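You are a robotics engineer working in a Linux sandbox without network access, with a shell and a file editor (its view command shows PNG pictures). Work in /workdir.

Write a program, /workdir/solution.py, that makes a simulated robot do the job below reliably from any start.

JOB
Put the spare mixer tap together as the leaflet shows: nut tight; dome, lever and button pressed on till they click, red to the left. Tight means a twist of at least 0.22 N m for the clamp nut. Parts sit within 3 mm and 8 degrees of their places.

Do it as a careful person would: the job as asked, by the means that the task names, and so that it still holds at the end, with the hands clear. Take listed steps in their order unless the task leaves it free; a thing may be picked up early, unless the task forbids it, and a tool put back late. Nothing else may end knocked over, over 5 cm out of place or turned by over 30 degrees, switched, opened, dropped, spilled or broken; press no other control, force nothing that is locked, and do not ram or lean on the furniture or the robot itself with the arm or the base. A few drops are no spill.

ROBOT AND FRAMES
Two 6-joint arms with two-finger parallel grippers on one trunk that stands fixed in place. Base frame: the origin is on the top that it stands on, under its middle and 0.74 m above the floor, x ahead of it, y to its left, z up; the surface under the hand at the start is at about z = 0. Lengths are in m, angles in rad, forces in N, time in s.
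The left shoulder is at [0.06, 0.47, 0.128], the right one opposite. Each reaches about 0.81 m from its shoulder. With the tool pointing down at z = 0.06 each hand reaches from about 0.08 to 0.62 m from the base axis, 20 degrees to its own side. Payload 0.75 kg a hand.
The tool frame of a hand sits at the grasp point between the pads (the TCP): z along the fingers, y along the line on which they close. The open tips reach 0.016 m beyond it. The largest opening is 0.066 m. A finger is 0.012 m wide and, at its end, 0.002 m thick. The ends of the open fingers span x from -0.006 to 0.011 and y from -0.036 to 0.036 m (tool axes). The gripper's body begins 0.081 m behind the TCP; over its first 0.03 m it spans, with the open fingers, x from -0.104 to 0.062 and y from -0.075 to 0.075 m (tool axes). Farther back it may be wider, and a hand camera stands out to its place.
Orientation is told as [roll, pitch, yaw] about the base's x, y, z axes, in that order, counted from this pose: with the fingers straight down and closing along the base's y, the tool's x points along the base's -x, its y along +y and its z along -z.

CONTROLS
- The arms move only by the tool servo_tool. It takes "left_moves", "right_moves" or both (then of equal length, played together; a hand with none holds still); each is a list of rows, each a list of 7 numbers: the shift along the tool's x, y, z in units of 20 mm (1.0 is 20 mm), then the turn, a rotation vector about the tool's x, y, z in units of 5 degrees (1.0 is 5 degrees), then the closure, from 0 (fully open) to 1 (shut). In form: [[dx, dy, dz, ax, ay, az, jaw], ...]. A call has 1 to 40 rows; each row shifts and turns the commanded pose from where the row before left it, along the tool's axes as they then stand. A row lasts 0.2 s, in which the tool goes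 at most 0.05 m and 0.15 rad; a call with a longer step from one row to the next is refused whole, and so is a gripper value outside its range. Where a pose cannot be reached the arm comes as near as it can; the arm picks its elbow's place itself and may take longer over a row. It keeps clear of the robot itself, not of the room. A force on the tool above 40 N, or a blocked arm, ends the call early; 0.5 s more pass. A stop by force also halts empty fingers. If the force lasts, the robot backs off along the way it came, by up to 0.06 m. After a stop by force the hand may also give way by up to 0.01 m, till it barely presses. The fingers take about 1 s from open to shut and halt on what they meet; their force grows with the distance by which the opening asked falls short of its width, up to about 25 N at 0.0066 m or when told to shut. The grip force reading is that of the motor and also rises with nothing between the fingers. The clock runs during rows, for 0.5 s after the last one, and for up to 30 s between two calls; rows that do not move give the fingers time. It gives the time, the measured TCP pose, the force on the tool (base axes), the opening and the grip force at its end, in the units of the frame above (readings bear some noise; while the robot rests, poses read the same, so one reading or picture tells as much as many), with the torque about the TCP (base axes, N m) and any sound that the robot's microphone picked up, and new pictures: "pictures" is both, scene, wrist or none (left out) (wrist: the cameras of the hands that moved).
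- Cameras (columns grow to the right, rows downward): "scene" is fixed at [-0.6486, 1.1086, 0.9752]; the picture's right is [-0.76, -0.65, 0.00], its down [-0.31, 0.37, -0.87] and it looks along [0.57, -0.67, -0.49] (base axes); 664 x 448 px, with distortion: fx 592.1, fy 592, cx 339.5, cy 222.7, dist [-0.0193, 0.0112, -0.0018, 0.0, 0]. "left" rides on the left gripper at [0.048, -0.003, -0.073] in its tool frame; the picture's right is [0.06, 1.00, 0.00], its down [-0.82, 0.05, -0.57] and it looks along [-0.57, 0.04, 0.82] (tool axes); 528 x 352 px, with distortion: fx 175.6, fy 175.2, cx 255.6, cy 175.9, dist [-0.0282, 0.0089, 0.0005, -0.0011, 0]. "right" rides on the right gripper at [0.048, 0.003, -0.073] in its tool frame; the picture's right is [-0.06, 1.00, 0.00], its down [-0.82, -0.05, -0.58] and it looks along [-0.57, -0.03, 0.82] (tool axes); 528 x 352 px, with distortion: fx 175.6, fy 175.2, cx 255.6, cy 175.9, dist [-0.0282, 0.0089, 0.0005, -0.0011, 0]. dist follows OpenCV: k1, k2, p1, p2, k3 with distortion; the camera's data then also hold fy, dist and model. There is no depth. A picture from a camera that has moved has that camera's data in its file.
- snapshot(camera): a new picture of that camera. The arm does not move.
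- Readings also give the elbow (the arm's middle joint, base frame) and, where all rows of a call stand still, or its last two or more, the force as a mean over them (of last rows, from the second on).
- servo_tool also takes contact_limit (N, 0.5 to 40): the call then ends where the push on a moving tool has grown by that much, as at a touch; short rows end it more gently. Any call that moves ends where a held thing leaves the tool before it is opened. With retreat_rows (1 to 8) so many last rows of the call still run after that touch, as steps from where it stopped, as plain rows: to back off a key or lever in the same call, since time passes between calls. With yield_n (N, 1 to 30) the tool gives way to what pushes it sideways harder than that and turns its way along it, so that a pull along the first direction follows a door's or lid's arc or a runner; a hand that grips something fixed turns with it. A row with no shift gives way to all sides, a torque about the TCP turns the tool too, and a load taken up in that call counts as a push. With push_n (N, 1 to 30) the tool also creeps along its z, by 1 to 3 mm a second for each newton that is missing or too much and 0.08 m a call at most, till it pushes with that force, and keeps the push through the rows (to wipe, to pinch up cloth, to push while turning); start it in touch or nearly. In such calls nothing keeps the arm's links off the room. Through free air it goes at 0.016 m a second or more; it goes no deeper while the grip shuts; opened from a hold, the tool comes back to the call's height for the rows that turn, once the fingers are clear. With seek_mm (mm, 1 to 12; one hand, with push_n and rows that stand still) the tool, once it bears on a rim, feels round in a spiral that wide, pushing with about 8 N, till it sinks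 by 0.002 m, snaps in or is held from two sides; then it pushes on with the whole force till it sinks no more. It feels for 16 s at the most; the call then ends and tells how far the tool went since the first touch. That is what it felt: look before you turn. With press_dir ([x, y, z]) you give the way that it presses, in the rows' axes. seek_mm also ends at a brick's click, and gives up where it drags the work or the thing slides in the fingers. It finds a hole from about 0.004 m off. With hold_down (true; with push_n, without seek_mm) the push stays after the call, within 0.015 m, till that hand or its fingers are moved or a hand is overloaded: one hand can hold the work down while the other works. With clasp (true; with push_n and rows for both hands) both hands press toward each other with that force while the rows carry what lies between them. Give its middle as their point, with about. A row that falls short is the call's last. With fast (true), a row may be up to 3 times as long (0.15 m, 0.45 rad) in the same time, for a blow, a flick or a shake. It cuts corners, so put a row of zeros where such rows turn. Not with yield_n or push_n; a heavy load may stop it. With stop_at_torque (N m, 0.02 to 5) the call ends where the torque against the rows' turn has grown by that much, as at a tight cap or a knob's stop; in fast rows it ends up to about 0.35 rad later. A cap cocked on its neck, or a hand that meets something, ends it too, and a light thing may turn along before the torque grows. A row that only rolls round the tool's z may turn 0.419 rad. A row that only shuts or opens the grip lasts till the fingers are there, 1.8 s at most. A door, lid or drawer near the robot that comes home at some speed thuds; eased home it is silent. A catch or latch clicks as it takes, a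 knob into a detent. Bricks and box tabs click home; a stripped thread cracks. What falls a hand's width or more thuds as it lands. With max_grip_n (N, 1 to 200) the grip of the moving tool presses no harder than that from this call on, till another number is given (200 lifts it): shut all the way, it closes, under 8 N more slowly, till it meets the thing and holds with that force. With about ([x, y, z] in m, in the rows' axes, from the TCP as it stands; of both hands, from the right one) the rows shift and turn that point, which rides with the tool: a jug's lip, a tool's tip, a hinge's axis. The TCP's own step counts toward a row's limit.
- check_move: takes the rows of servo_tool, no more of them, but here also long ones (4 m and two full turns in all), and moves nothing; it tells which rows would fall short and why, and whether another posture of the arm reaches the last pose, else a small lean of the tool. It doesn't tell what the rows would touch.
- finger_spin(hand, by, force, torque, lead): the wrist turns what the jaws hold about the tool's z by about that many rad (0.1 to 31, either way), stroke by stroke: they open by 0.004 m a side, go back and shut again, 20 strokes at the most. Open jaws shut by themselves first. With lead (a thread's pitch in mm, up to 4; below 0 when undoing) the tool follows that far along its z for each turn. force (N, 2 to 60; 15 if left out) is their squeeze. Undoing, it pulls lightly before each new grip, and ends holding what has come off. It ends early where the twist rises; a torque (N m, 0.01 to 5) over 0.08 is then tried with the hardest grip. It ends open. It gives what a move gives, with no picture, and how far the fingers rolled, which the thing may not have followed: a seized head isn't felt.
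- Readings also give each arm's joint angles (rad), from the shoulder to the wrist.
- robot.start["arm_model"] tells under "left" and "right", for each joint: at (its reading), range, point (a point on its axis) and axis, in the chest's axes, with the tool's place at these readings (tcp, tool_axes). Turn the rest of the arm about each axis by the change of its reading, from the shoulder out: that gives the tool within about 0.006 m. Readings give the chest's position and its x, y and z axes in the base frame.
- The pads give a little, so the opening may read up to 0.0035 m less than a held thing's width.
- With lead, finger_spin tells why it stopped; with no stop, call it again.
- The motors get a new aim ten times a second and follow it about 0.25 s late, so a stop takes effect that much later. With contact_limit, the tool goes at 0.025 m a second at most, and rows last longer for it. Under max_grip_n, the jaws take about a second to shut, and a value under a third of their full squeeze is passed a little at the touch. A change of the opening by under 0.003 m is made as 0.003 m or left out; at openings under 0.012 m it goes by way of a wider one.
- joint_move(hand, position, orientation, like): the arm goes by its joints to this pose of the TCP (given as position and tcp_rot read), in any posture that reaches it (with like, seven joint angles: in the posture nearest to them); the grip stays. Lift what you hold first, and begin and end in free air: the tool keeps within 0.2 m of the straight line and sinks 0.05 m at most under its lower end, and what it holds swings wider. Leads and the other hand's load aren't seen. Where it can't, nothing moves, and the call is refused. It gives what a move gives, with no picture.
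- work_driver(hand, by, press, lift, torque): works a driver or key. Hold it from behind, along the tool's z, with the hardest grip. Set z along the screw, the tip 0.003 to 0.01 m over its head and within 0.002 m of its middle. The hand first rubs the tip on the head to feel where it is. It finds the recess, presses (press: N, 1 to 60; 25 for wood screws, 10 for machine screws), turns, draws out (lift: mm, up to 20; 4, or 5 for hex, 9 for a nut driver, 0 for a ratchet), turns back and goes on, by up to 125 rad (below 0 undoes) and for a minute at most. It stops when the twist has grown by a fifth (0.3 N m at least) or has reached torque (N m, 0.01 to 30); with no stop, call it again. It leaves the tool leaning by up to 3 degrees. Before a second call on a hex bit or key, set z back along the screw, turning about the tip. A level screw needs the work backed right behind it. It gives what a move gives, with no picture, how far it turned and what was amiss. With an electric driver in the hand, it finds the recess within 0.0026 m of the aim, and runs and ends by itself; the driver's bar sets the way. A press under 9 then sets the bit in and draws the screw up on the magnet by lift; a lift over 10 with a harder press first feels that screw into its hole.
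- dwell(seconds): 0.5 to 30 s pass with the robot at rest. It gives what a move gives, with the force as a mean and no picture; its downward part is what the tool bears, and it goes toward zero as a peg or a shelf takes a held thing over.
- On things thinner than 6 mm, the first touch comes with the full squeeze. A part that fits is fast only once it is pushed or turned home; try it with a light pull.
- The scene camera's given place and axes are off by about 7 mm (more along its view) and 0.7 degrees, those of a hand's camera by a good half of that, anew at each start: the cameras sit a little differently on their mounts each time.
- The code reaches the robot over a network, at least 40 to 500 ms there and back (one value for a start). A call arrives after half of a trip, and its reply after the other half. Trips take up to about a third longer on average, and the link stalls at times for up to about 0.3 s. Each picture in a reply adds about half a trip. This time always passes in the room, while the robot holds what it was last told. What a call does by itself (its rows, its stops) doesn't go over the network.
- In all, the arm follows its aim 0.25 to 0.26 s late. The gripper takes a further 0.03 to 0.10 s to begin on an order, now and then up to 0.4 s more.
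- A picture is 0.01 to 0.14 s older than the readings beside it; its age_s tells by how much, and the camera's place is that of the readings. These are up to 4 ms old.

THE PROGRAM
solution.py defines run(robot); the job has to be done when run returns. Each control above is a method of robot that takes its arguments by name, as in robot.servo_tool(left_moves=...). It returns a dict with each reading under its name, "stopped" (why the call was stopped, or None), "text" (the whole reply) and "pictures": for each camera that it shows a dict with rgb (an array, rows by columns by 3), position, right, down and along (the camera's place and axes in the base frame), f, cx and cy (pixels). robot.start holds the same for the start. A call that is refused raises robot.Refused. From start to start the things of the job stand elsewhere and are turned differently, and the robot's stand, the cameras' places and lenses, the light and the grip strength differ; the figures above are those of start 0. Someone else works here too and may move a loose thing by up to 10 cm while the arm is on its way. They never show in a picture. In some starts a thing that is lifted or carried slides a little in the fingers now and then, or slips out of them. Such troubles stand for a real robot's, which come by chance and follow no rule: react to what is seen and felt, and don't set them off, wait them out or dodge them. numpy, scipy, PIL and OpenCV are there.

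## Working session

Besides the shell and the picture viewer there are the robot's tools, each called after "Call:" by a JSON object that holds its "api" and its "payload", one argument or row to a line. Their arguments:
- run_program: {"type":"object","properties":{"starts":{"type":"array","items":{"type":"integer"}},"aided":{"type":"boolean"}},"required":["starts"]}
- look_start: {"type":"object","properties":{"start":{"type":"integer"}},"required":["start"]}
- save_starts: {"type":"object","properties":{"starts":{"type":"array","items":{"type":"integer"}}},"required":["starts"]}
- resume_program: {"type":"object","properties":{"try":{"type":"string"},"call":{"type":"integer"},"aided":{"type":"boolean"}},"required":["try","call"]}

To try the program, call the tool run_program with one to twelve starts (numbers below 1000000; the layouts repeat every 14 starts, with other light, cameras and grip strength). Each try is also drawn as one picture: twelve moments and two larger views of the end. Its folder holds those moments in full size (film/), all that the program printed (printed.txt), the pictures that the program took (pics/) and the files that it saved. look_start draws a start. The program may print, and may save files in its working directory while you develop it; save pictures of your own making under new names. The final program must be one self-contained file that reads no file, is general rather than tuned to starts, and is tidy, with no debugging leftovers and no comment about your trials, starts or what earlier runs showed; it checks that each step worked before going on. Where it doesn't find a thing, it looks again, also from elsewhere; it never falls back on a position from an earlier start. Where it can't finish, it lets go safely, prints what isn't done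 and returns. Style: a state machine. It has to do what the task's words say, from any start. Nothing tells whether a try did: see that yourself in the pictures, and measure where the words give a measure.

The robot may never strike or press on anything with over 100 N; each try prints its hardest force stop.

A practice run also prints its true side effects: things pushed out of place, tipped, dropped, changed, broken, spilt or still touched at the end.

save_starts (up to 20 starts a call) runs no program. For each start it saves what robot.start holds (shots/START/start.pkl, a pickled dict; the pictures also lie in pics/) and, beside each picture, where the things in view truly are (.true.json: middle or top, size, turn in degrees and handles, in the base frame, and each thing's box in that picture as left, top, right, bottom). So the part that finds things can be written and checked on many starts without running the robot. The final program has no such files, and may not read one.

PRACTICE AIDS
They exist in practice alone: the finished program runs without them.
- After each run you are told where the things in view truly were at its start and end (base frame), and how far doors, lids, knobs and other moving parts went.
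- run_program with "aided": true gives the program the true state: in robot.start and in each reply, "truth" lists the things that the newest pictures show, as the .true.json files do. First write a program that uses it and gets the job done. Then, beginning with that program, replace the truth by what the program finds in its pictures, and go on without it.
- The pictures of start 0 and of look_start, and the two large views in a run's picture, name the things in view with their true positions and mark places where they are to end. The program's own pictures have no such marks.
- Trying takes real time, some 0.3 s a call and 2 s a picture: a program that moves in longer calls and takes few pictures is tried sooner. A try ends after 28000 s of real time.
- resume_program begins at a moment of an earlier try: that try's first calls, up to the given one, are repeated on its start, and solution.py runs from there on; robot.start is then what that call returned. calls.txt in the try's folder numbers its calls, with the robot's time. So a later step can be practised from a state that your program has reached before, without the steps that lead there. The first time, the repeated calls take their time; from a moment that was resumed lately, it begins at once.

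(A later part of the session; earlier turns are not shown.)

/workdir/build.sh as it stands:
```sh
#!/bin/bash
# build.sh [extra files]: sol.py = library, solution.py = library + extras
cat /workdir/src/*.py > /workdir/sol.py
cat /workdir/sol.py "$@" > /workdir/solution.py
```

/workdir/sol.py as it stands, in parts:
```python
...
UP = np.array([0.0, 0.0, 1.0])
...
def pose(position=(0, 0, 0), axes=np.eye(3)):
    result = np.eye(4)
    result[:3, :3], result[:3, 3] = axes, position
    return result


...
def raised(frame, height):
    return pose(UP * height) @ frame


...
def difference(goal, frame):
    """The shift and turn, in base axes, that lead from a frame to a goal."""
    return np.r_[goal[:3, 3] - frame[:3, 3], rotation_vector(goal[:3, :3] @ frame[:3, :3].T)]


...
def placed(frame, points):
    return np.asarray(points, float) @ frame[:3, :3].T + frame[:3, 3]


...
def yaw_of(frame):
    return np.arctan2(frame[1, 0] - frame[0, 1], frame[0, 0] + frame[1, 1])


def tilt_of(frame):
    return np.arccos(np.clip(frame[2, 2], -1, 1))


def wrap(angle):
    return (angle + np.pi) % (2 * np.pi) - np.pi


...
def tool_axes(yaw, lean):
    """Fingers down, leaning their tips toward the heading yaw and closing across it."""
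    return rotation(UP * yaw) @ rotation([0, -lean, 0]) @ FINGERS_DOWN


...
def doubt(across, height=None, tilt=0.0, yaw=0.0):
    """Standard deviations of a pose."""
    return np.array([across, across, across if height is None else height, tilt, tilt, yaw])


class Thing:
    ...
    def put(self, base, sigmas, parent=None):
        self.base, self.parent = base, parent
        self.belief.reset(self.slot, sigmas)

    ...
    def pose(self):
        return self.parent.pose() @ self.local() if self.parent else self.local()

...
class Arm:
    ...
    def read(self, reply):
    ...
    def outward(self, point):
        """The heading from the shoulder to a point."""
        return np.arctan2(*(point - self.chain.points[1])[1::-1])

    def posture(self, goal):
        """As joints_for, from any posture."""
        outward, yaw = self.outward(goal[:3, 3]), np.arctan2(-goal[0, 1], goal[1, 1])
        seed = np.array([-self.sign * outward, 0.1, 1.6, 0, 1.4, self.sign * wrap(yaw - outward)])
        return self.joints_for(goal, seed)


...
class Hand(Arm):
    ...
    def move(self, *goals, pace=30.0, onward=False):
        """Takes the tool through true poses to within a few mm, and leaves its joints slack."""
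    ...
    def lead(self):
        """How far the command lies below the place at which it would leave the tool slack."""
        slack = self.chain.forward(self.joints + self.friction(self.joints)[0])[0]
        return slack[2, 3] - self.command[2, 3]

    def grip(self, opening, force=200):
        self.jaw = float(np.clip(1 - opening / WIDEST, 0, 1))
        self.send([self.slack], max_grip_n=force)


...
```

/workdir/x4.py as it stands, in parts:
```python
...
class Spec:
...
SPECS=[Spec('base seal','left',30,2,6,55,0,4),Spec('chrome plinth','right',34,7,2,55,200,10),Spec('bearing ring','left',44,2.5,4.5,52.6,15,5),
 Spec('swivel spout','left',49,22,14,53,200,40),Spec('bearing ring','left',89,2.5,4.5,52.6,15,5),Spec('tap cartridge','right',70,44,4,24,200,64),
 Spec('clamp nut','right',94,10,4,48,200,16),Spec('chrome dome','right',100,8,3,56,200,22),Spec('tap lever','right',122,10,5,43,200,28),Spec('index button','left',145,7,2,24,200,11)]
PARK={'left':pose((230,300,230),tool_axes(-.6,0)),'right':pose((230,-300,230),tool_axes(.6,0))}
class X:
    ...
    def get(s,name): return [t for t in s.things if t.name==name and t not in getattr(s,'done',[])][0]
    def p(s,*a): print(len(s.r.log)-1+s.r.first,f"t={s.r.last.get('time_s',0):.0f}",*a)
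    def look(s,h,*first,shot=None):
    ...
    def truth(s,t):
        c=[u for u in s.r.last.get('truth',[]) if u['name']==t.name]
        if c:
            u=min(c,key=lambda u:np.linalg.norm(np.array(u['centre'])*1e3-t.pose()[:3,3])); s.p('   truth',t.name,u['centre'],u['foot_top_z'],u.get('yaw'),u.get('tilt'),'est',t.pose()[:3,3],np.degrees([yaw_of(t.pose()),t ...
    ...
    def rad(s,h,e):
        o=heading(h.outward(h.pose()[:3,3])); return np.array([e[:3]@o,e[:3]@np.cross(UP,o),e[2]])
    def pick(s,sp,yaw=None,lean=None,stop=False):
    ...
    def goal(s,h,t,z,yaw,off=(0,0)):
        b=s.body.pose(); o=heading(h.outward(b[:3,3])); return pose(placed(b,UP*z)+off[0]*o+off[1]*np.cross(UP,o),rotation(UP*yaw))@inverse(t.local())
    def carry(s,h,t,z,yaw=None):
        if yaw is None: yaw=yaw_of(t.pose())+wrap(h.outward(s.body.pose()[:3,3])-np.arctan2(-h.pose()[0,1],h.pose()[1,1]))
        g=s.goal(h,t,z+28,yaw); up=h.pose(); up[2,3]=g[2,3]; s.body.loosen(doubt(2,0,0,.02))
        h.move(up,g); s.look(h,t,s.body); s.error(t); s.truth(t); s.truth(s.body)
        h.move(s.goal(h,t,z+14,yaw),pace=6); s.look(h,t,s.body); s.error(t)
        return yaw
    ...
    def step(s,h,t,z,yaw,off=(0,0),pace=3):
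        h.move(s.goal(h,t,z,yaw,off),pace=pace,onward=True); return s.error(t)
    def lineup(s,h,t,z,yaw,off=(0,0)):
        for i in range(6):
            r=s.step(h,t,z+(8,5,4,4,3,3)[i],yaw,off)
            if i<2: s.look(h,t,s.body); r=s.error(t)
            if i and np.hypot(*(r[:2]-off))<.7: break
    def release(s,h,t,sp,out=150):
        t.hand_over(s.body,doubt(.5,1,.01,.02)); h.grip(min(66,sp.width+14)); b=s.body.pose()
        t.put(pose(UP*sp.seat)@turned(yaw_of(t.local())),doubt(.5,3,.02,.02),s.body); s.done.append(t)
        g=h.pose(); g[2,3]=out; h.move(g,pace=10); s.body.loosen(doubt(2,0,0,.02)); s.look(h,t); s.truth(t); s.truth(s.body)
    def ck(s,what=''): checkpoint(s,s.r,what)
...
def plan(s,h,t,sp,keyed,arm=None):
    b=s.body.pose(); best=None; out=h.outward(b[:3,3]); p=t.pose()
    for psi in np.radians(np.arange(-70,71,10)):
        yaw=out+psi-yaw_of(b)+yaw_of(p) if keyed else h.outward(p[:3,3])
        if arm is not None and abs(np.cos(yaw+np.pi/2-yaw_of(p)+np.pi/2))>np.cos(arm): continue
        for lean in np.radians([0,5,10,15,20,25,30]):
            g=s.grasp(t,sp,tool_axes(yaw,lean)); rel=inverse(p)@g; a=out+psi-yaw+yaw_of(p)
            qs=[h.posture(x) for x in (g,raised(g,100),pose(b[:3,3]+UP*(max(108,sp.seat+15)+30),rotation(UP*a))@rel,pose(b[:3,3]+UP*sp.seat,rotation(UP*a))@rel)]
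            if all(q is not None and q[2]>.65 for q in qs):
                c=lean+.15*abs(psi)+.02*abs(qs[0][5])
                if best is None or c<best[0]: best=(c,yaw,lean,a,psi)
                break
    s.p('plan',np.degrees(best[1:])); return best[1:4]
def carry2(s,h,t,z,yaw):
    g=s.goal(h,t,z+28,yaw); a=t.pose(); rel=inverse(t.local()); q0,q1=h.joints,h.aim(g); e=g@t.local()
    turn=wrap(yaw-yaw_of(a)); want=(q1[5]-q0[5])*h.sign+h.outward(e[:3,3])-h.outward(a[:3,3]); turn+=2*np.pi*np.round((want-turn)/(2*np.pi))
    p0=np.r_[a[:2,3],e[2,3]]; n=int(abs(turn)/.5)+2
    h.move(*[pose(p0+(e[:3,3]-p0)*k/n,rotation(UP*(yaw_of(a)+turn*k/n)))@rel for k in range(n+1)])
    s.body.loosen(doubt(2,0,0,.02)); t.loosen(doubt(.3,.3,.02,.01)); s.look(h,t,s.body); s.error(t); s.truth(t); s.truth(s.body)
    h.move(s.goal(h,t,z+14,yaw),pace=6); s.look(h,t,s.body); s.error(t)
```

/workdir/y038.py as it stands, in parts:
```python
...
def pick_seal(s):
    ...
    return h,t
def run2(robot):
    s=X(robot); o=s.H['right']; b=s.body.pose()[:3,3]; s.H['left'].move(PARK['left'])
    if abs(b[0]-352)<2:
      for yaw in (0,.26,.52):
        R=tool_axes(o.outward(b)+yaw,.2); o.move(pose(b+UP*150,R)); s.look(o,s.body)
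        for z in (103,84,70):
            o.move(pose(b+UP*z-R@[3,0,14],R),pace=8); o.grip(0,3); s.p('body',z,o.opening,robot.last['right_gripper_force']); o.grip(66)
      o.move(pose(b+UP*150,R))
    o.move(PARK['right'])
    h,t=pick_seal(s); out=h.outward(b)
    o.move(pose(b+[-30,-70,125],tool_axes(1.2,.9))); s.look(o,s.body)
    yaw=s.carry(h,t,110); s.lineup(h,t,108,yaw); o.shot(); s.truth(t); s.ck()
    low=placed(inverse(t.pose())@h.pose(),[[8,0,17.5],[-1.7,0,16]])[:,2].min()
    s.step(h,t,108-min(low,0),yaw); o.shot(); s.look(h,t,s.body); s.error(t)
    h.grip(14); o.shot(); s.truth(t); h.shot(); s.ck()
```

```bash
cd /workdir && python3 - <<'EOF'
s=open('x4.py').read()
s=s.replace("if arm is not None and abs(np.cos(yaw+np.pi/2-yaw_of(p)+np.pi/2))>np.cos(arm): continue","if arm is not None and abs(wrap((yaw-yaw_of(p))*arm))>.01: continue")
s=s.replace("for psi in np.radians(np.arange(-70,71,10)):","for psi in (np.radians(np.arange(-70,71,10)) if arm is None else wrap(yaw_of(b)-out+np.arange(arm)*2*np.pi/arm)):")
s=s[:s.index("SPECS=[")]+'''SPECS=[Spec('base seal','left',32,2,6,55,0,4),Spec('chrome plinth','right',36,7,2,55,200,10),Spec('bearing ring','left',46,2.5,4.5,52.6,15,5),
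 Spec('swivel spout','left',51,36,3,53,200,40),Spec('bearing ring','left',91,2.5,4.5,52.6,15,5),Spec('tap cartridge','right',70,56,4,9,200,64),
 Spec('clamp nut','right',94,10,4,48,200,16),Spec('chrome dome','right',100,8,3,56,200,22),Spec('tap lever','right',122,10,5,43,200,28),Spec('index button','left',145,7,2,24,200,11)]
'''+s[s.index("PARK="):]
y=open('y038.py').read(); s+=y[:y.index('def run2')]
s+='''
def sink(s,h,goal,z,end,limit=22,say=None):
    """goal(z) -> tool pose"""
    short=0
    for i in range(30):
        want=max(end,z-(4 if short>2 or i==0 else 12)); ok=h.move(goal(want),pace=3,onward=True); e=s.rad(h,difference(h.pose(),goal(want))); z=want+e[2]; short=e[2]
        s.p('sink %.1f z %.1f'%(want,z),e[:2],'lead %.1f op %.1f'%(h.lead(),h.opening),s.rad(h,np.array(s.r.last[h.side+'_force'])))
        if say: say()
        if not ok or h.lead()>limit or z<end+1: break
    return z
def place_seal(s):
    h,t=pick_seal(s); yaw=s.carry(h,t,110); s.lineup(h,t,108,yaw)
    for i in range(2):
        if s.step(h,t,107,yaw)[2]<108.5: break
    h.grip(14); h.move(raised(h.pose(),25),pace=8); s.done.append(t); b=s.body.pose()[:3,3]; out=h.outward(b); yaw=out
    def at(z): return pose(placed(s.body.pose(),UP*z)-R@[5,0,17],R)
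    def axes(yaw):
        for lean in np.radians([0,5,10,15,20,25,30]):
            q=h.posture(pose(b+UP*145,tool_axes(yaw,lean)))
            if q is not None and q[2]>.55: break
        return tool_axes(yaw,lean)
    R=axes(out); h.jaw=0.
    for k in range(4):
        h.jaw=0.; h.move(at(128)); t.put(pose(UP*105),doubt(1.5,2,.2,0),s.body); s.look(h,t); s.truth(t)
        nrm=t.pose()[:3,2]; yaw=out+np.clip(wrap(2*(np.arctan2(nrm[1],nrm[0])+np.pi/2-out))/2,-1,1)*(tilt_of(t.pose())>.06); R=axes(yaw)
        h.jaw=1-46/66; h.move(at(128)); s.look(h,t); h.move(at(117),pace=3,onward=True)
        z=sink(s,h,at,117,97,20)
        if z<100: break
    z=sink(s,h,at,z,35,26); t.put(pose(UP*32),doubt(.3,2,.01,0),s.body); h.jaw=0.; h.move(at(135),pace=15); s.look(h,t); s.truth(t)
def place(s,sp,keyed=False,arm=None,rim=108,limit=12):
    h=s.H[sp.side]; o=s.H['left' if sp.side=='right' else 'right']; t=s.get(sp.name)
    if np.linalg.norm(o.pose()[:3,3]-PARK[o.side][:3,3])>30: o.move(PARK[o.side])
    yaw,lean,a=plan(s,h,t,sp,keyed,arm)
    s.pick(sp,yaw,lean); carry2(s,h,t,rim,a); s.lineup(h,t,rim,a); s.ck(sp.name+' lined up')
    def say():
        if sp.height>10: s.look(h,t,s.body); s.truth(t)
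    sink(s,h,lambda z:s.goal(h,t,z,a),rim+4,sp.seat-2,limit,say)
    s.release(h,t,sp,out=170 if sp.seat>60 else 150); s.ck(sp.name+' done')
'''
open('x4.py','w').write(s)
EOF
cat > y.py <<'EOF'
def run2(robot):
    s=X(robot); s.H['right'].move(PARK['right']); place_seal(s); s.ck('seal done')
    place(s,SPECS[1]); place(s,SPECS[2]); place(s,SPECS[3],True,2); place(s,SPECS[4]); place(s,SPECS[5],True,4)
EOF
./build.sh dev.py x4.py y.py
```

```text
(no output)
```

Call:
{"api": "run_program", "payload": {
  "starts": [1,3],
  "aided": true
}}

```text
start 1: the program ran to its end; ended at 474 s after 271 calls; force stops 0; side effects: none; picture: runs/049_start1/film.png
truly, at the start (base frame, m): tap body middle [0.29, -0.002, 0.054], turned 135.0 degrees; base seal middle [0.249, 0.197, 0.014], turned -91.0 degrees; chrome plinth middle [0.252, -0.218, 0.009], turned -89.0 degrees; bearing ring middle [0.337, 0.196, 0.015], turned -91.0 degrees; swivel spout middle [0.371, 0.283, 0.033], turned -91.0 degrees; bearing ring middle [0.425, 0.194, 0.015], turned -91.0 degrees; tap cartridge middle [0.428, -0.303, 0.036], turned -89.0 degrees; clamp nut middle [0.34, -0.216, 0.012], turned -89.0 degrees; chrome dome middle [0.428, -0.214, 0.015], turned -89.0 degrees; tap lever middle [0.294, -0.305, 0.018], turned -89.0 degrees; index button middle [0.26, 0.381, 0.006], turned 152.0 degrees; yellow tray middle [0.341, -0.26, 0.006], turned -89.0 degrees; green tray middle [0.337, 0.24, 0.013], turned -91.0 degrees; tap leaflet middle [0.604, -0.001, 0.133], turned -90.0 degrees; yellow tea towel middle [0.288, -0.587, 0.028], its own corners [[0.285, -0.63, 0.001], [0.256, -0.708, 0.001], [0.338, -0.592, 0.001], [0.334, -0.452, 0.001]], 19% lying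 open
truly, at the end (base frame, m): tap body middle [0.29, -0.002, 0.054], turned 135.0 degrees; base seal middle [0.29, -0.002, 0.034], turned -95.0 degrees; chrome plinth middle [0.291, -0.003, 0.041], turned -79.0 degrees; bearing ring middle [0.29, -0.003, 0.049], turned -112.0 degrees; swivel spout middle [0.335, 0.042, 0.079], turned 135.0 degrees; bearing ring middle [0.29, -0.002, 0.094], turned -121.0 degrees; tap cartridge middle [0.292, -0.001, 0.111], turned 134.0 degrees; clamp nut middle [0.34, -0.216, 0.012], turned -89.0 degrees; chrome dome middle [0.428, -0.214, 0.015], turned -89.0 degrees; tap lever middle [0.294, -0.305, 0.018], turned -89.0 degrees; index button middle [0.26, 0.381, 0.006], turned 152.0 degrees; green tray middle [0.337, 0.24, 0.013], turned -91.0 degrees; tap leaflet middle [0.604, -0.001, 0.133], turned -90.0 degrees; yellow tray middle [0.341, -0.26, 0.006], turned -89.0 degrees

start 3: the program ran to its end; ended at 446 s after 265 calls; force stops 0; side effects: none; picture: runs/049_start3/film.png
truly, at the start (base frame, m): tap body middle [0.282, 0.0, 0.054], turned -130.0 degrees; base seal middle [0.252, 0.191, 0.014], turned -90.0 degrees; chrome plinth middle [0.252, -0.221, 0.009], turned -90.0 degrees; bearing ring middle [0.34, 0.191, 0.015], turned -90.0 degrees; swivel spout middle [0.372, 0.279, 0.033], turned -90.0 degrees; bearing ring middle [0.428, 0.191, 0.015], turned -90.0 degrees; tap cartridge middle [0.427, -0.309, 0.036], turned -90.0 degrees; clamp nut middle [0.34, -0.221, 0.012], turned -90.0 degrees; chrome dome middle [0.428, -0.221, 0.015], turned -90.0 degrees; tap lever middle [0.292, -0.309, 0.018], turned -90.0 degrees; index button middle [0.271, 0.378, 0.006], turned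 40.0 degrees; green tray middle [0.34, 0.235, 0.013], turned -90.0 degrees; yellow tray middle [0.34, -0.265, 0.006], turned -90.0 degrees; tap leaflet middle [0.606, -0.002, 0.133], turned -87.0 degrees
truly, at the end (base frame, m): tap body middle [0.282, 0.0, 0.054], turned -130.0 degrees; base seal middle [0.282, -0.001, 0.034], turned -96.0 degrees; chrome plinth middle [0.282, 0.0, 0.041], turned -80.0 degrees; swivel spout middle [0.233, 0.039, 0.079], turned -129.0 degrees; bearing ring middle [0.282, 0.0, 0.094], turned -121.0 degrees; tap cartridge middle [0.281, 0.0, 0.113], turned -130.0 degrees; clamp nut middle [0.34, -0.221, 0.012], turned -90.0 degrees; chrome dome middle [0.428, -0.221, 0.015], turned -90.0 degrees; tap lever middle [0.292, -0.309, 0.018], turned -90.0 degrees; index button middle [0.271, 0.378, 0.006], turned 40.0 degrees; green tray middle [0.34, 0.235, 0.013], turned -90.0 degrees; yellow tray middle [0.34, -0.265, 0.006], turned -90.0 degrees; tap leaflet middle [0.606, -0.002, 0.133], turned -87.0 degrees
```

```bash
cd /workdir && for d in runs/049*1; do echo $d; grep -v "taken\| err \| look \|on body\|tap body" $d/log.txt | cut -c1-140 ; done
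```

```text
runs/049_start1
13 t=27    truth base seal [0.254, 0.201, 0.014] [0.004, 0.025] -90.0 13 est [253.7  201.16  12.22] [ 0.07 13.76]
15 t=30    truth base seal [0.254, 0.201, 0.014] [0.004, 0.025] -90.0 13 est [253.66 201.25  12.28] [ 0.04 13.64]
16 t=32 lean 5.0 [-0.65  0.05  0.35]
19 t=38    truth base seal [0.255, 0.201, 0.058] [0.055, 0.061] -93.0 2 est [255.8  201.09  55.72] [-60.95   2.41]
19 t=38 5.0 [ 3.49 24.08 17.7 ] [-0.71  1.91]
CHECKPOINT 19 
21 t=43    truth base seal [0.293, -0.002, 0.143] [0.141, 0.146] -95.0 1 est [292.91  -1.05 141.88] [-63.58   0.54]
33 t=60    truth base seal [0.29, -0.003, 0.109] [0.107, 0.112] -96.0 1 est [290.87  -2.7  108.22] [134.81   0.88]
37 t=66 sink 113.0 z 111.3 [-0.52  0.38] lead -2.0 op 45.7 [10.16 -1.07  1.1 ]
38 t=69 sink 99.3 z 108.6 [0.22 0.8 ] lead 7.3 op 45.7 [ 8.9  -0.24  6.4 ]
39 t=70 sink 104.6 z 108.7 [0.22 0.8 ] lead 11.4 op 45.7 [-19.9    0.06  -3.8 ]
40 t=72 sink 104.7 z 107.2 [-0.09  0.84] lead 13.9 op 45.7 [-2.91 -0.02  6.6 ]
41 t=73 sink 103.2 z 105.6 [0.   0.57] lead 16.3 op 45.7 [-10.74   0.8    3.9 ]
42 t=75 sink 101.6 z 105.4 [-0.    0.57] lead 20.0 op 45.7 [-1.67  1.82 11.1 ]
44 t=77    truth base seal [0.29, -0.002, 0.102] [0.094, 0.111] -96.0 10 est [290.69  -2.88 101.89] [134.83  11.25]
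48 t=85 sink 113.0 z 114.2 [-0.05  0.56] lead 1.5 op 45.7 [12.97  0.01  3.3 ]
49 t=87 sink 102.2 z 102.5 [-0.48  0.09] lead 1.8 op 45.7 [-9.08  0.23 -4.4 ]
50 t=89 sink 97.0 z 102.0 [0.27 0.06] lead 6.8 op 45.7 [15.73  0.92 10.  ]
51 t=90 sink 98.0 z 100.0 [ 0.54 -0.08] lead 8.8 op 45.7 [9.06 0.89 8.5 ]
52 t=92 sink 97.0 z 99.6 [0.49 0.05] lead 11.4 op 45.7 [6.43 0.48 7.9 ]
53 t=94 sink 97.0 z 98.5 [-0.   -0.05] lead 12.9 op 45.7 [11.25  1.06 10.7 ]
54 t=95 sink 97.0 z 96.0 [-0.58 -0.11] lead 11.8 op 46.1 [ 9.51  0.67 10.5 ]
55 t=96 sink 92.0 z 93.6 [-0.08 -0.23] lead 13.4 op 46.1 [-0.    0.22  5.3 ]
56 t=99 sink 81.6 z 83.2 [ 0.36 -0.02] lead 15.0 op 46.1 [-7.92  0.34  3.8 ]
57 t=101 sink 71.2 z 67.7 [-0.29  0.15] lead 11.5 op 46.1 [13.23  0.56  9.3 ]
58 t=103 sink 55.7 z 56.7 [0.25 0.1 ] lead 12.6 op 45.7 [9.82 1.3  8.2 ]
59 t=106 sink 44.7 z 43.7 [-0.06  0.55] lead 11.5 op 45.7 [6.39 0.61 4.8 ]
60 t=107 sink 35.0 z 36.0 [-0.96  0.08] lead 12.5 op 45.7 [-1.35  0.42  6.2 ]
62 t=111    truth base seal [0.29, -0.002, 0.034] [0.032, 0.036] -95.0 0 est [289.79  -3.13  32.31] [134.85   0.09]
CHECKPOINT 62 seal done
63 t=115 plan [ 52.71   0.   -77.94   0.  ]
63 t=115 pick chrome plinth [52.71  0.  ]
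73 t=130 grip 54.699999999999996 32.9
74 t=131 in hand [ 3.11 -0.14 20.98]
77 t=137 in hand [ 3.37 -0.09 20.7 ] tilt 0.679800097130017 54.699999999999996
77 t=137    truth chrome plinth [0.252, -0.217, 0.055] [0.05, 0.06] -89.0 0 est [ 253.32 -217.     50.5 ] [-89.14   0.68]
79 t=142    truth chrome plinth [0.293, -0.005, 0.135] [0.13, 0.14] -78.0 0 est [291.77  -3.88 130.46] [-78.12   0.59]
CHECKPOINT 89 chrome plinth lined up
90 t=157 sink 108.0 z 109.3 [ 0.1  -0.83] lead 0.1 op 54.7 [ 5.72 -0.52  0.5 ]
91 t=159 sink 97.3 z 98.3 [1.24 0.59] lead 1.1 op 54.7 [7.87 0.29 2.6 ]
92 t=161 sink 86.3 z 85.2 [0.48 0.37] lead -0.0 op 54.7 [ 1.79 -0.24 -2.  ]
93 t=164 sink 73.2 z 74.3 [0.21 0.54] lead 1.1 op 54.7 [-12.2    1.26  -6.3 ]
94 t=166 sink 62.3 z 60.4 [0.17 0.15] lead -0.8 op 54.7 [ 2.37 -0.06 -2.5 ]
95 t=168 sink 48.4 z 51.1 [-0.16 -0.13] lead 1.9 op 54.7 [-11.4    0.75  -5.  ]
96 t=170 sink 47.1 z 44.3 [ 0.17 -0.11] lead -0.9 op 54.7 [-8.14 -0.44 -5.1 ]
97 t=172 sink 34.0 z 36.2 [-0.16 -0.38] lead 1.3 op 54.7 [17.89  0.11  5.4 ]
98 t=173 sink 34.0 z 36.0 [-0.07 -0.33] lead 3.2 op 54.7 [5.73 1.26 1.4 ]
99 t=175 sink 34.0 z 36.0 [ 0.02 -0.28] lead 5.2 op 54.7 [-5.45  0.44 -1.  ]
100 t=176 sink 34.0 z 35.9 [ 0.15 -0.34] lead 7.1 op 54.7 [ 6.26 -0.26  5.1 ]
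101 t=177 sink 34.0 z 35.8 [ 0.16 -0.33] lead 8.9 op 54.7 [-4.51  0.79  3.4 ]
102 t=178 sink 34.0 z 35.7 [ 0.29 -0.37] lead 10.5 op 54.7 [ 5.99 -0.4   7.4 ]
103 t=180 sink 34.0 z 35.7 [ 0.29 -0.37] lead 12.2 op 54.7 [ 6.71  0.4  11.2 ]
106 t=186    truth chrome plinth [0.291, -0.003, 0.041] [0.036, 0.046] -79.0 0 est [289.33  -2.45  35.62] [-77.98   0.44]
CHECKPOINT 106 chrome plinth done
107 t=190 plan [ -44.69    0.   -110.4     0.  ]
107 t=190 pick bearing ring [-44.69   0.  ]
117 t=207 grip 52.2 13.0
118 t=208 in hand [ 2.01  0.06 14.89]
121 t=213 in hand [ 2.01  0.06 14.79] tilt 0.4371539680418757 52.2
121 t=213    truth bearing ring [0.336, 0.196, 0.061] [0.058, 0.064] -91.0 0 est [336.9  195.62  57.79] [-91.05   0.44]
123 t=218    truth bearing ring [0.29, 0.0, 0.139] [0.136, 0.142] -111.0 1 est [290.41  -0.1  137.77] [-110.51    0.1 ]
CHECKPOINT 129 bearing ring lined up
130 t=229 sink 108.0 z 106.9 [0.46 0.02] lead 2.7 op 52.2 [-1.3  -0.15 -2.2 ]
131 t=231 sink 94.9 z 94.5 [-0.41  0.08] lead 2.3 op 52.2 [-16.42   0.54  -5.4 ]
132 t=234 sink 82.5 z 82.7 [-0.43  0.06] lead 2.5 op 52.2 [-7.43  0.5  -3.2 ]
133 t=236 sink 70.7 z 70.0 [-0.53  0.31] lead 1.7 op 52.2 [-12.47  -0.49  -5.3 ]
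134 t=238 sink 58.0 z 57.8 [ 0.04 -0.12] lead 1.6 op 52.2 [-7.68 -0.71 -3.5 ]
135 t=241 sink 45.8 z 48.4 [0.87 0.  ] lead 4.2 op 52.2 [12.16  0.09  7.2 ]
136 t=242 sink 44.4 z 48.4 [0.85 0.01] lead 8.2 op 52.2 [-7.07  0.32  1.7 ]
137 t=244 sink 44.4 z 48.4 [0.85 0.01] lead 12.2 op 52.2 [-8.47  1.34  2.7 ]
140 t=249    truth bearing ring [0.29, -0.003, 0.049] [0.046, 0.051] -111.0 0 est [290.17  -3.61  46.4 ] [-110.49    0.24]
CHECKPOINT 140 bearing ring done
140 t=249 plan [-270.68    0.    134.66   18.73]
140 t=249 pick swivel spout [-270.68    0.  ]
150 t=270 grip 52.2 32.7
151 t=271 in hand [ 3.3   0.03 49.83]
154 t=276 in hand [ 3.15  0.09 49.91] tilt 0.8884601919463038 52.2
154 t=276    truth swivel spout [0.371, 0.283, 0.078] [0.049, 0.107] -91.0 0 est [433.07 281.9   47.79] [-90.68   0.89]
156 t=284    truth swivel spout [0.335, 0.04, 0.161] [0.131, 0.191] 135.0 1 est [289.48  -4.28 133.22] [134.02   0.45]
CHECKPOINT 164 swivel spout lined up
165 t=296 sink 108.0 z 106.4 [-0.1   0.59] lead -8.5 op 52.2 [26.62 -0.63  2.8 ]
166 t=297    truth swivel spout [0.335, 0.043, 0.135] [0.104, 0.165] 135.0 1 est [289.48  -2.17 106.29] [134.7    0.14]
167 t=300 sink 94.4 z 97.0 [0.01 0.69] lead -5.9 op 52.2 [11.09  0.38 -1.5 ]
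168 t=301    truth swivel spout [0.335, 0.042, 0.126] [0.096, 0.156] 135.0 1 est [289.43  -2.68  97.31] [134.69   0.11]
169 t=302 sink 93.0 z 94.2 [-0.23 -0.51] lead -4.7 op 52.2 [ 5.01  0.02 -2.1 ]
170 t=303    truth swivel spout [0.334, 0.042, 0.123] [0.093, 0.152] 135.0 1 est [288.4   -2.98  94.46] [134.7    0.16]
171 t=306 sink 82.2 z 81.1 [-0.05 -0.04] lead -5.6 op 52.2 [20.3   0.59  2.3 ]
172 t=307    truth swivel spout [0.334, 0.042, 0.11] [0.08, 0.139] 135.0 1 est [288.82  -3.2   81.5 ] [134.68   0.18]
173 t=309 sink 69.1 z 71.8 [-0.76  0.18] lead -2.8 op 52.2 [-15.3    0.55  -8.8 ]
174 t=310    truth swivel spout [0.334, 0.042, 0.101] [0.071, 0.13] 135.0 1 est [288.71  -2.7   72.47] [134.67   0.09]
175 t=312 sink 67.8 z 69.5 [-0.13  0.42] lead -0.6 op 52.2 [-15.38  -0.3   -9.  ]
176 t=313    truth swivel spout [0.335, 0.042, 0.098] [0.068, 0.128] 135.0 1 est [289.23  -2.49  69.78] [134.66   0.09]
177 t=315 sink 57.5 z 57.1 [-0.14 -0.33] lead -0.8 op 52.2 [-7.91 -0.72 -5.4 ]
178 t=316    truth swivel spout [0.334, 0.042, 0.085] [0.056, 0.114] 135.0 0 est [288.44  -3.18  57.17] [134.58   0.2 ]
179 t=318 sink 49.0 z 51.7 [0.5  0.08] lead 2.1 op 52.2 [-3.03 -0.97 -3.7 ]
180 t=319    truth swivel spout [0.334, 0.042, 0.08] [0.051, 0.109] 135.0 0 est [289.11  -3.39  51.88] [134.59   0.41]
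181 t=321 sink 49.0 z 51.7 [0.34 0.1 ] lead 4.9 op 52.2 [7.51 0.35 5.5 ]
182 t=322    truth swivel spout [0.334, 0.042, 0.08] [0.051, 0.109] 135.0 0 est [289.02  -3.33  51.79] [134.7    0.33]
183 t=323 sink 49.0 z 51.7 [0.34 0.03] lead 7.5 op 52.2 [-5.18 -0.37 -0.3 ]
184 t=324    truth swivel spout [0.334, 0.042, 0.08] [0.051, 0.109] 135.0 0 est [288.97  -3.34  51.84] [134.7    0.28]
185 t=326 sink 49.0 z 51.6 [ 0.47 -0.  ] lead 10.1 op 52.2 [-10.59  -1.2    0.1 ]
186 t=327    truth swivel spout [0.334, 0.042, 0.08] [0.051, 0.109] 135.0 0 est [288.97  -3.33  51.79] [134.7    0.27]
187 t=329 sink 49.0 z 51.5 [0.5  0.01] lead 12.7 op 52.2 [-4.19 -0.85  4.4 ]
188 t=330    truth swivel spout [0.334, 0.042, 0.08] [0.051, 0.109] 135.0 0 est [289.03  -3.36  51.7 ] [134.7    0.25]
191 t=334    truth swivel spout [0.335, 0.042, 0.079] [0.046, 0.111] 135.0 2 est [288.06  -2.39  51.97] [135.01   1.25]
CHECKPOINT 191 swivel spout done
191 t=334 plan [ -37.08    0.   -118.09    0.  ]
191 t=334 pick bearing ring [-37.08   0.  ]
201 t=351 grip 51.5 12.9
202 t=352 in hand [ 3.58  0.09 14.52]
205 t=358 in hand [ 3.57  0.12 14.49] tilt 0.21907537749480202 51.5
205 t=358    truth bearing ring [0.426, 0.195, 0.061] [0.058, 0.063] -91.0 0 est [425.4  195.33  57.65] [-91.18   0.22]
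207 t=363    truth bearing ring [0.291, -0.004, 0.139] [0.136, 0.141] -118.0 0 est [290.59  -3.73 137.03] [-118.3     0.45]
CHECKPOINT 213 bearing ring lined up
214 t=373 sink 108.0 z 107.4 [0.61 0.3 ] lead -2.7 op 51.5 [20.56  0.89  3.2 ]
215 t=375 sink 95.4 z 95.3 [-0.13  0.18] lead -2.8 op 51.5 [13.24 -0.44  1.5 ]
216 t=377 sink 89.0 z 93.7 [-0.28 -0.1 ] lead 2.0 op 51.5 [-8.1   0.71 -4.4 ]
217 t=379 sink 89.7 z 93.8 [ 0.43 -0.22] lead 6.0 op 51.5 [ 9.76 -0.51  7.5 ]
218 t=380 sink 89.8 z 93.7 [ 0.47 -0.13] lead 9.9 op 51.5 [10.74 -0.55  8.7 ]
219 t=382 sink 89.7 z 93.6 [ 0.56 -0.18] lead 13.8 op 51.5 [13.91 -0.2  13.1 ]
222 t=387    truth bearing ring [0.29, -0.002, 0.094] [0.091, 0.098] -121.0 2 est [289.56  -3.07  91.84] [-118.2     0.67]
CHECKPOINT 222 bearing ring done
223 t=391 plan [-179.      0.    134.73  -19.05]
223 t=391 pick tap cartridge [-179.    0.]
236 t=416 grip 7.9 33.2
237 t=416 in hand [ 3.47 -0.05 68.32]
240 t=422 in hand [ 3.5  -0.02 67.93] tilt 0.2750425881465963 7.9
240 t=422    truth tap cartridge [0.429, -0.305, 0.082] [0.05, 0.113] -89.0 0 est [ 427.94 -302.05   50.82] [-89.14   0.28]
242 t=432    truth tap cartridge [0.291, -0.003, 0.174] [0.142, 0.206] 134.0 1 est [291.27  -2.38 141.2 ] [134.87   0.64]
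CHECKPOINT 252 tap cartridge lined up
253 t=448 sink 108.0 z 110.5 [ 1.08 -0.3 ] lead 2.0 op 7.9 [11.27 -0.63  4.9 ]
254 t=448    truth tap cartridge [0.293, -0.001, 0.143] [0.111, 0.175] 134.0 1 est [292.71  -1.19 110.58] [134.63   0.18]
255 t=450 sink 106.5 z 101.5 [0.55 0.21] lead -3.1 op 7.9 [19.23 -0.47  5.1 ]
256 t=451    truth tap cartridge [0.292, -0.002, 0.134] [0.102, 0.166] 134.0 1 est [291.85  -1.72 101.62] [134.68   0.26]
257 t=453 sink 89.5 z 89.2 [-0.08  0.42] lead -3.5 op 7.9 [19.45  0.2   5.1 ]
258 t=454    truth tap cartridge [0.292, -0.002, 0.12] [0.088, 0.152] 134.0 1 est [291.82  -2.14  88.53] [134.82   0.15]
259 t=457 sink 77.2 z 85.0 [-0.41  0.69] lead 3.4 op 7.9 [-11.     0.33  -3.4 ]
260 t=457    truth tap cartridge [0.291, -0.002, 0.117] [0.085, 0.149] 134.0 1 est [291.84  -1.91  85.09] [134.86   0.56]
261 t=459 sink 81.0 z 84.9 [-0.23  0.36] lead 7.3 op 7.9 [-5.86  0.77 -0.2 ]
262 t=460    truth tap cartridge [0.292, -0.002, 0.117] [0.085, 0.149] 134.0 1 est [291.71  -1.78  85.08] [134.87   0.5 ]
263 t=462 sink 80.9 z 83.8 [ 0.05 -0.02] lead 10.2 op 7.9 [-17.62   0.59  -3.5 ]
264 t=463    truth tap cartridge [0.292, -0.002, 0.116] [0.084, 0.148] 134.0 1 est [292.07  -1.69  83.97] [134.75   0.38]
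265 t=464 sink 79.8 z 81.5 [0.23 0.13] lead 11.8 op 7.9 [15.7 -0.1 15. ]
266 t=465    truth tap cartridge [0.292, -0.001, 0.114] [0.082, 0.146] 134.0 1 est [292.24  -1.62  81.57] [134.77   0.35]
267 t=468 sink 69.5 z 79.2 [-0.15  0.34] lead 21.4 op 7.9 [-8.68  0.59  9.7 ]
268 t=469    truth tap cartridge [0.292, -0.001, 0.111] [0.079, 0.143] 134.0 1 est [292.24  -1.38  79.38] [134.8    0.81]
271 t=474    truth tap cartridge [0.292, -0.001, 0.111] [0.079, 0.143] 134.0 1 est [292.12  -1.75  77.64] [134.93   0.24]
CHECKPOINT 271 tap cartridge done
```

View /workdir/runs/049_start1/film.png

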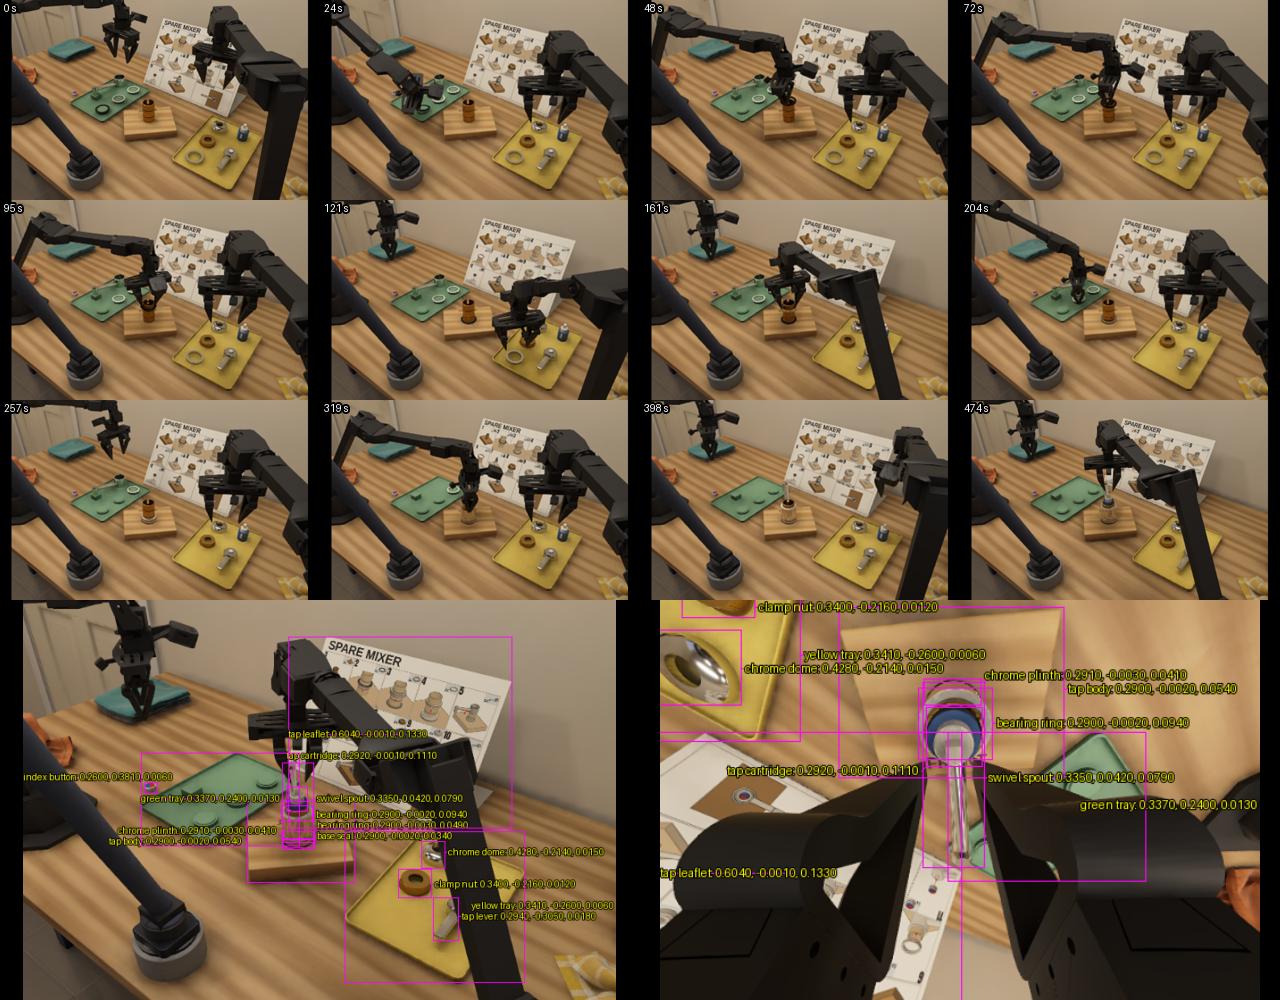

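```bash
cd /workdir && grep -v "taken\| err \| look \|on body\|tap body\|truth" runs/049_start3/log.txt | cut -c1-140 | tail -12; ls runs/049_start1/film; cat runs/049_start1/printed.txt | head
```

```text
226 t=384 pick tap cartridge [90.  0.]
238 t=404 grip 7.9 33.1
239 t=405 in hand [ 4.42 -0.57 68.81]
242 t=410 in hand [ 4.22 -0.4  68.39] tilt 0.7732770931455945 7.9
CHECKPOINT 250 tap cartridge lined up
251 t=426 sink 108.0 z 105.9 [-0.37  0.29] lead -4.9 op 7.9 [-5.32  0.24 -6.  ]
253 t=430 sink 93.9 z 95.8 [0.35 0.67] lead -2.6 op 7.9 [19.   -0.62  4.5 ]
255 t=433 sink 83.8 z 84.6 [-0.38  0.69] lead -2.0 op 7.9 [-10.7   -0.31 -11.3 ]
257 t=436 sink 72.6 z 80.5 [-0.32  0.55] lead 5.9 op 7.9 [-12.24   0.61  -5.8 ]
259 t=439 sink 76.5 z 80.4 [-0.01  0.37] lead 9.8 op 7.9 [18.4   0.88 14.4 ]
261 t=441 sink 76.4 z 80.4 [-0.09  0.42] lead 13.9 op 7.9 [0.5  0.35 8.  ]
CHECKPOINT 265 tap cartridge done
00_0s.png
01_24s.png
02_48s.png
03_72s.png
04_95s.png
05_121s.png
06_161s.png
07_204s.png
08_257s.png
09_319s.png
10_398s.png
11_474s.png
```

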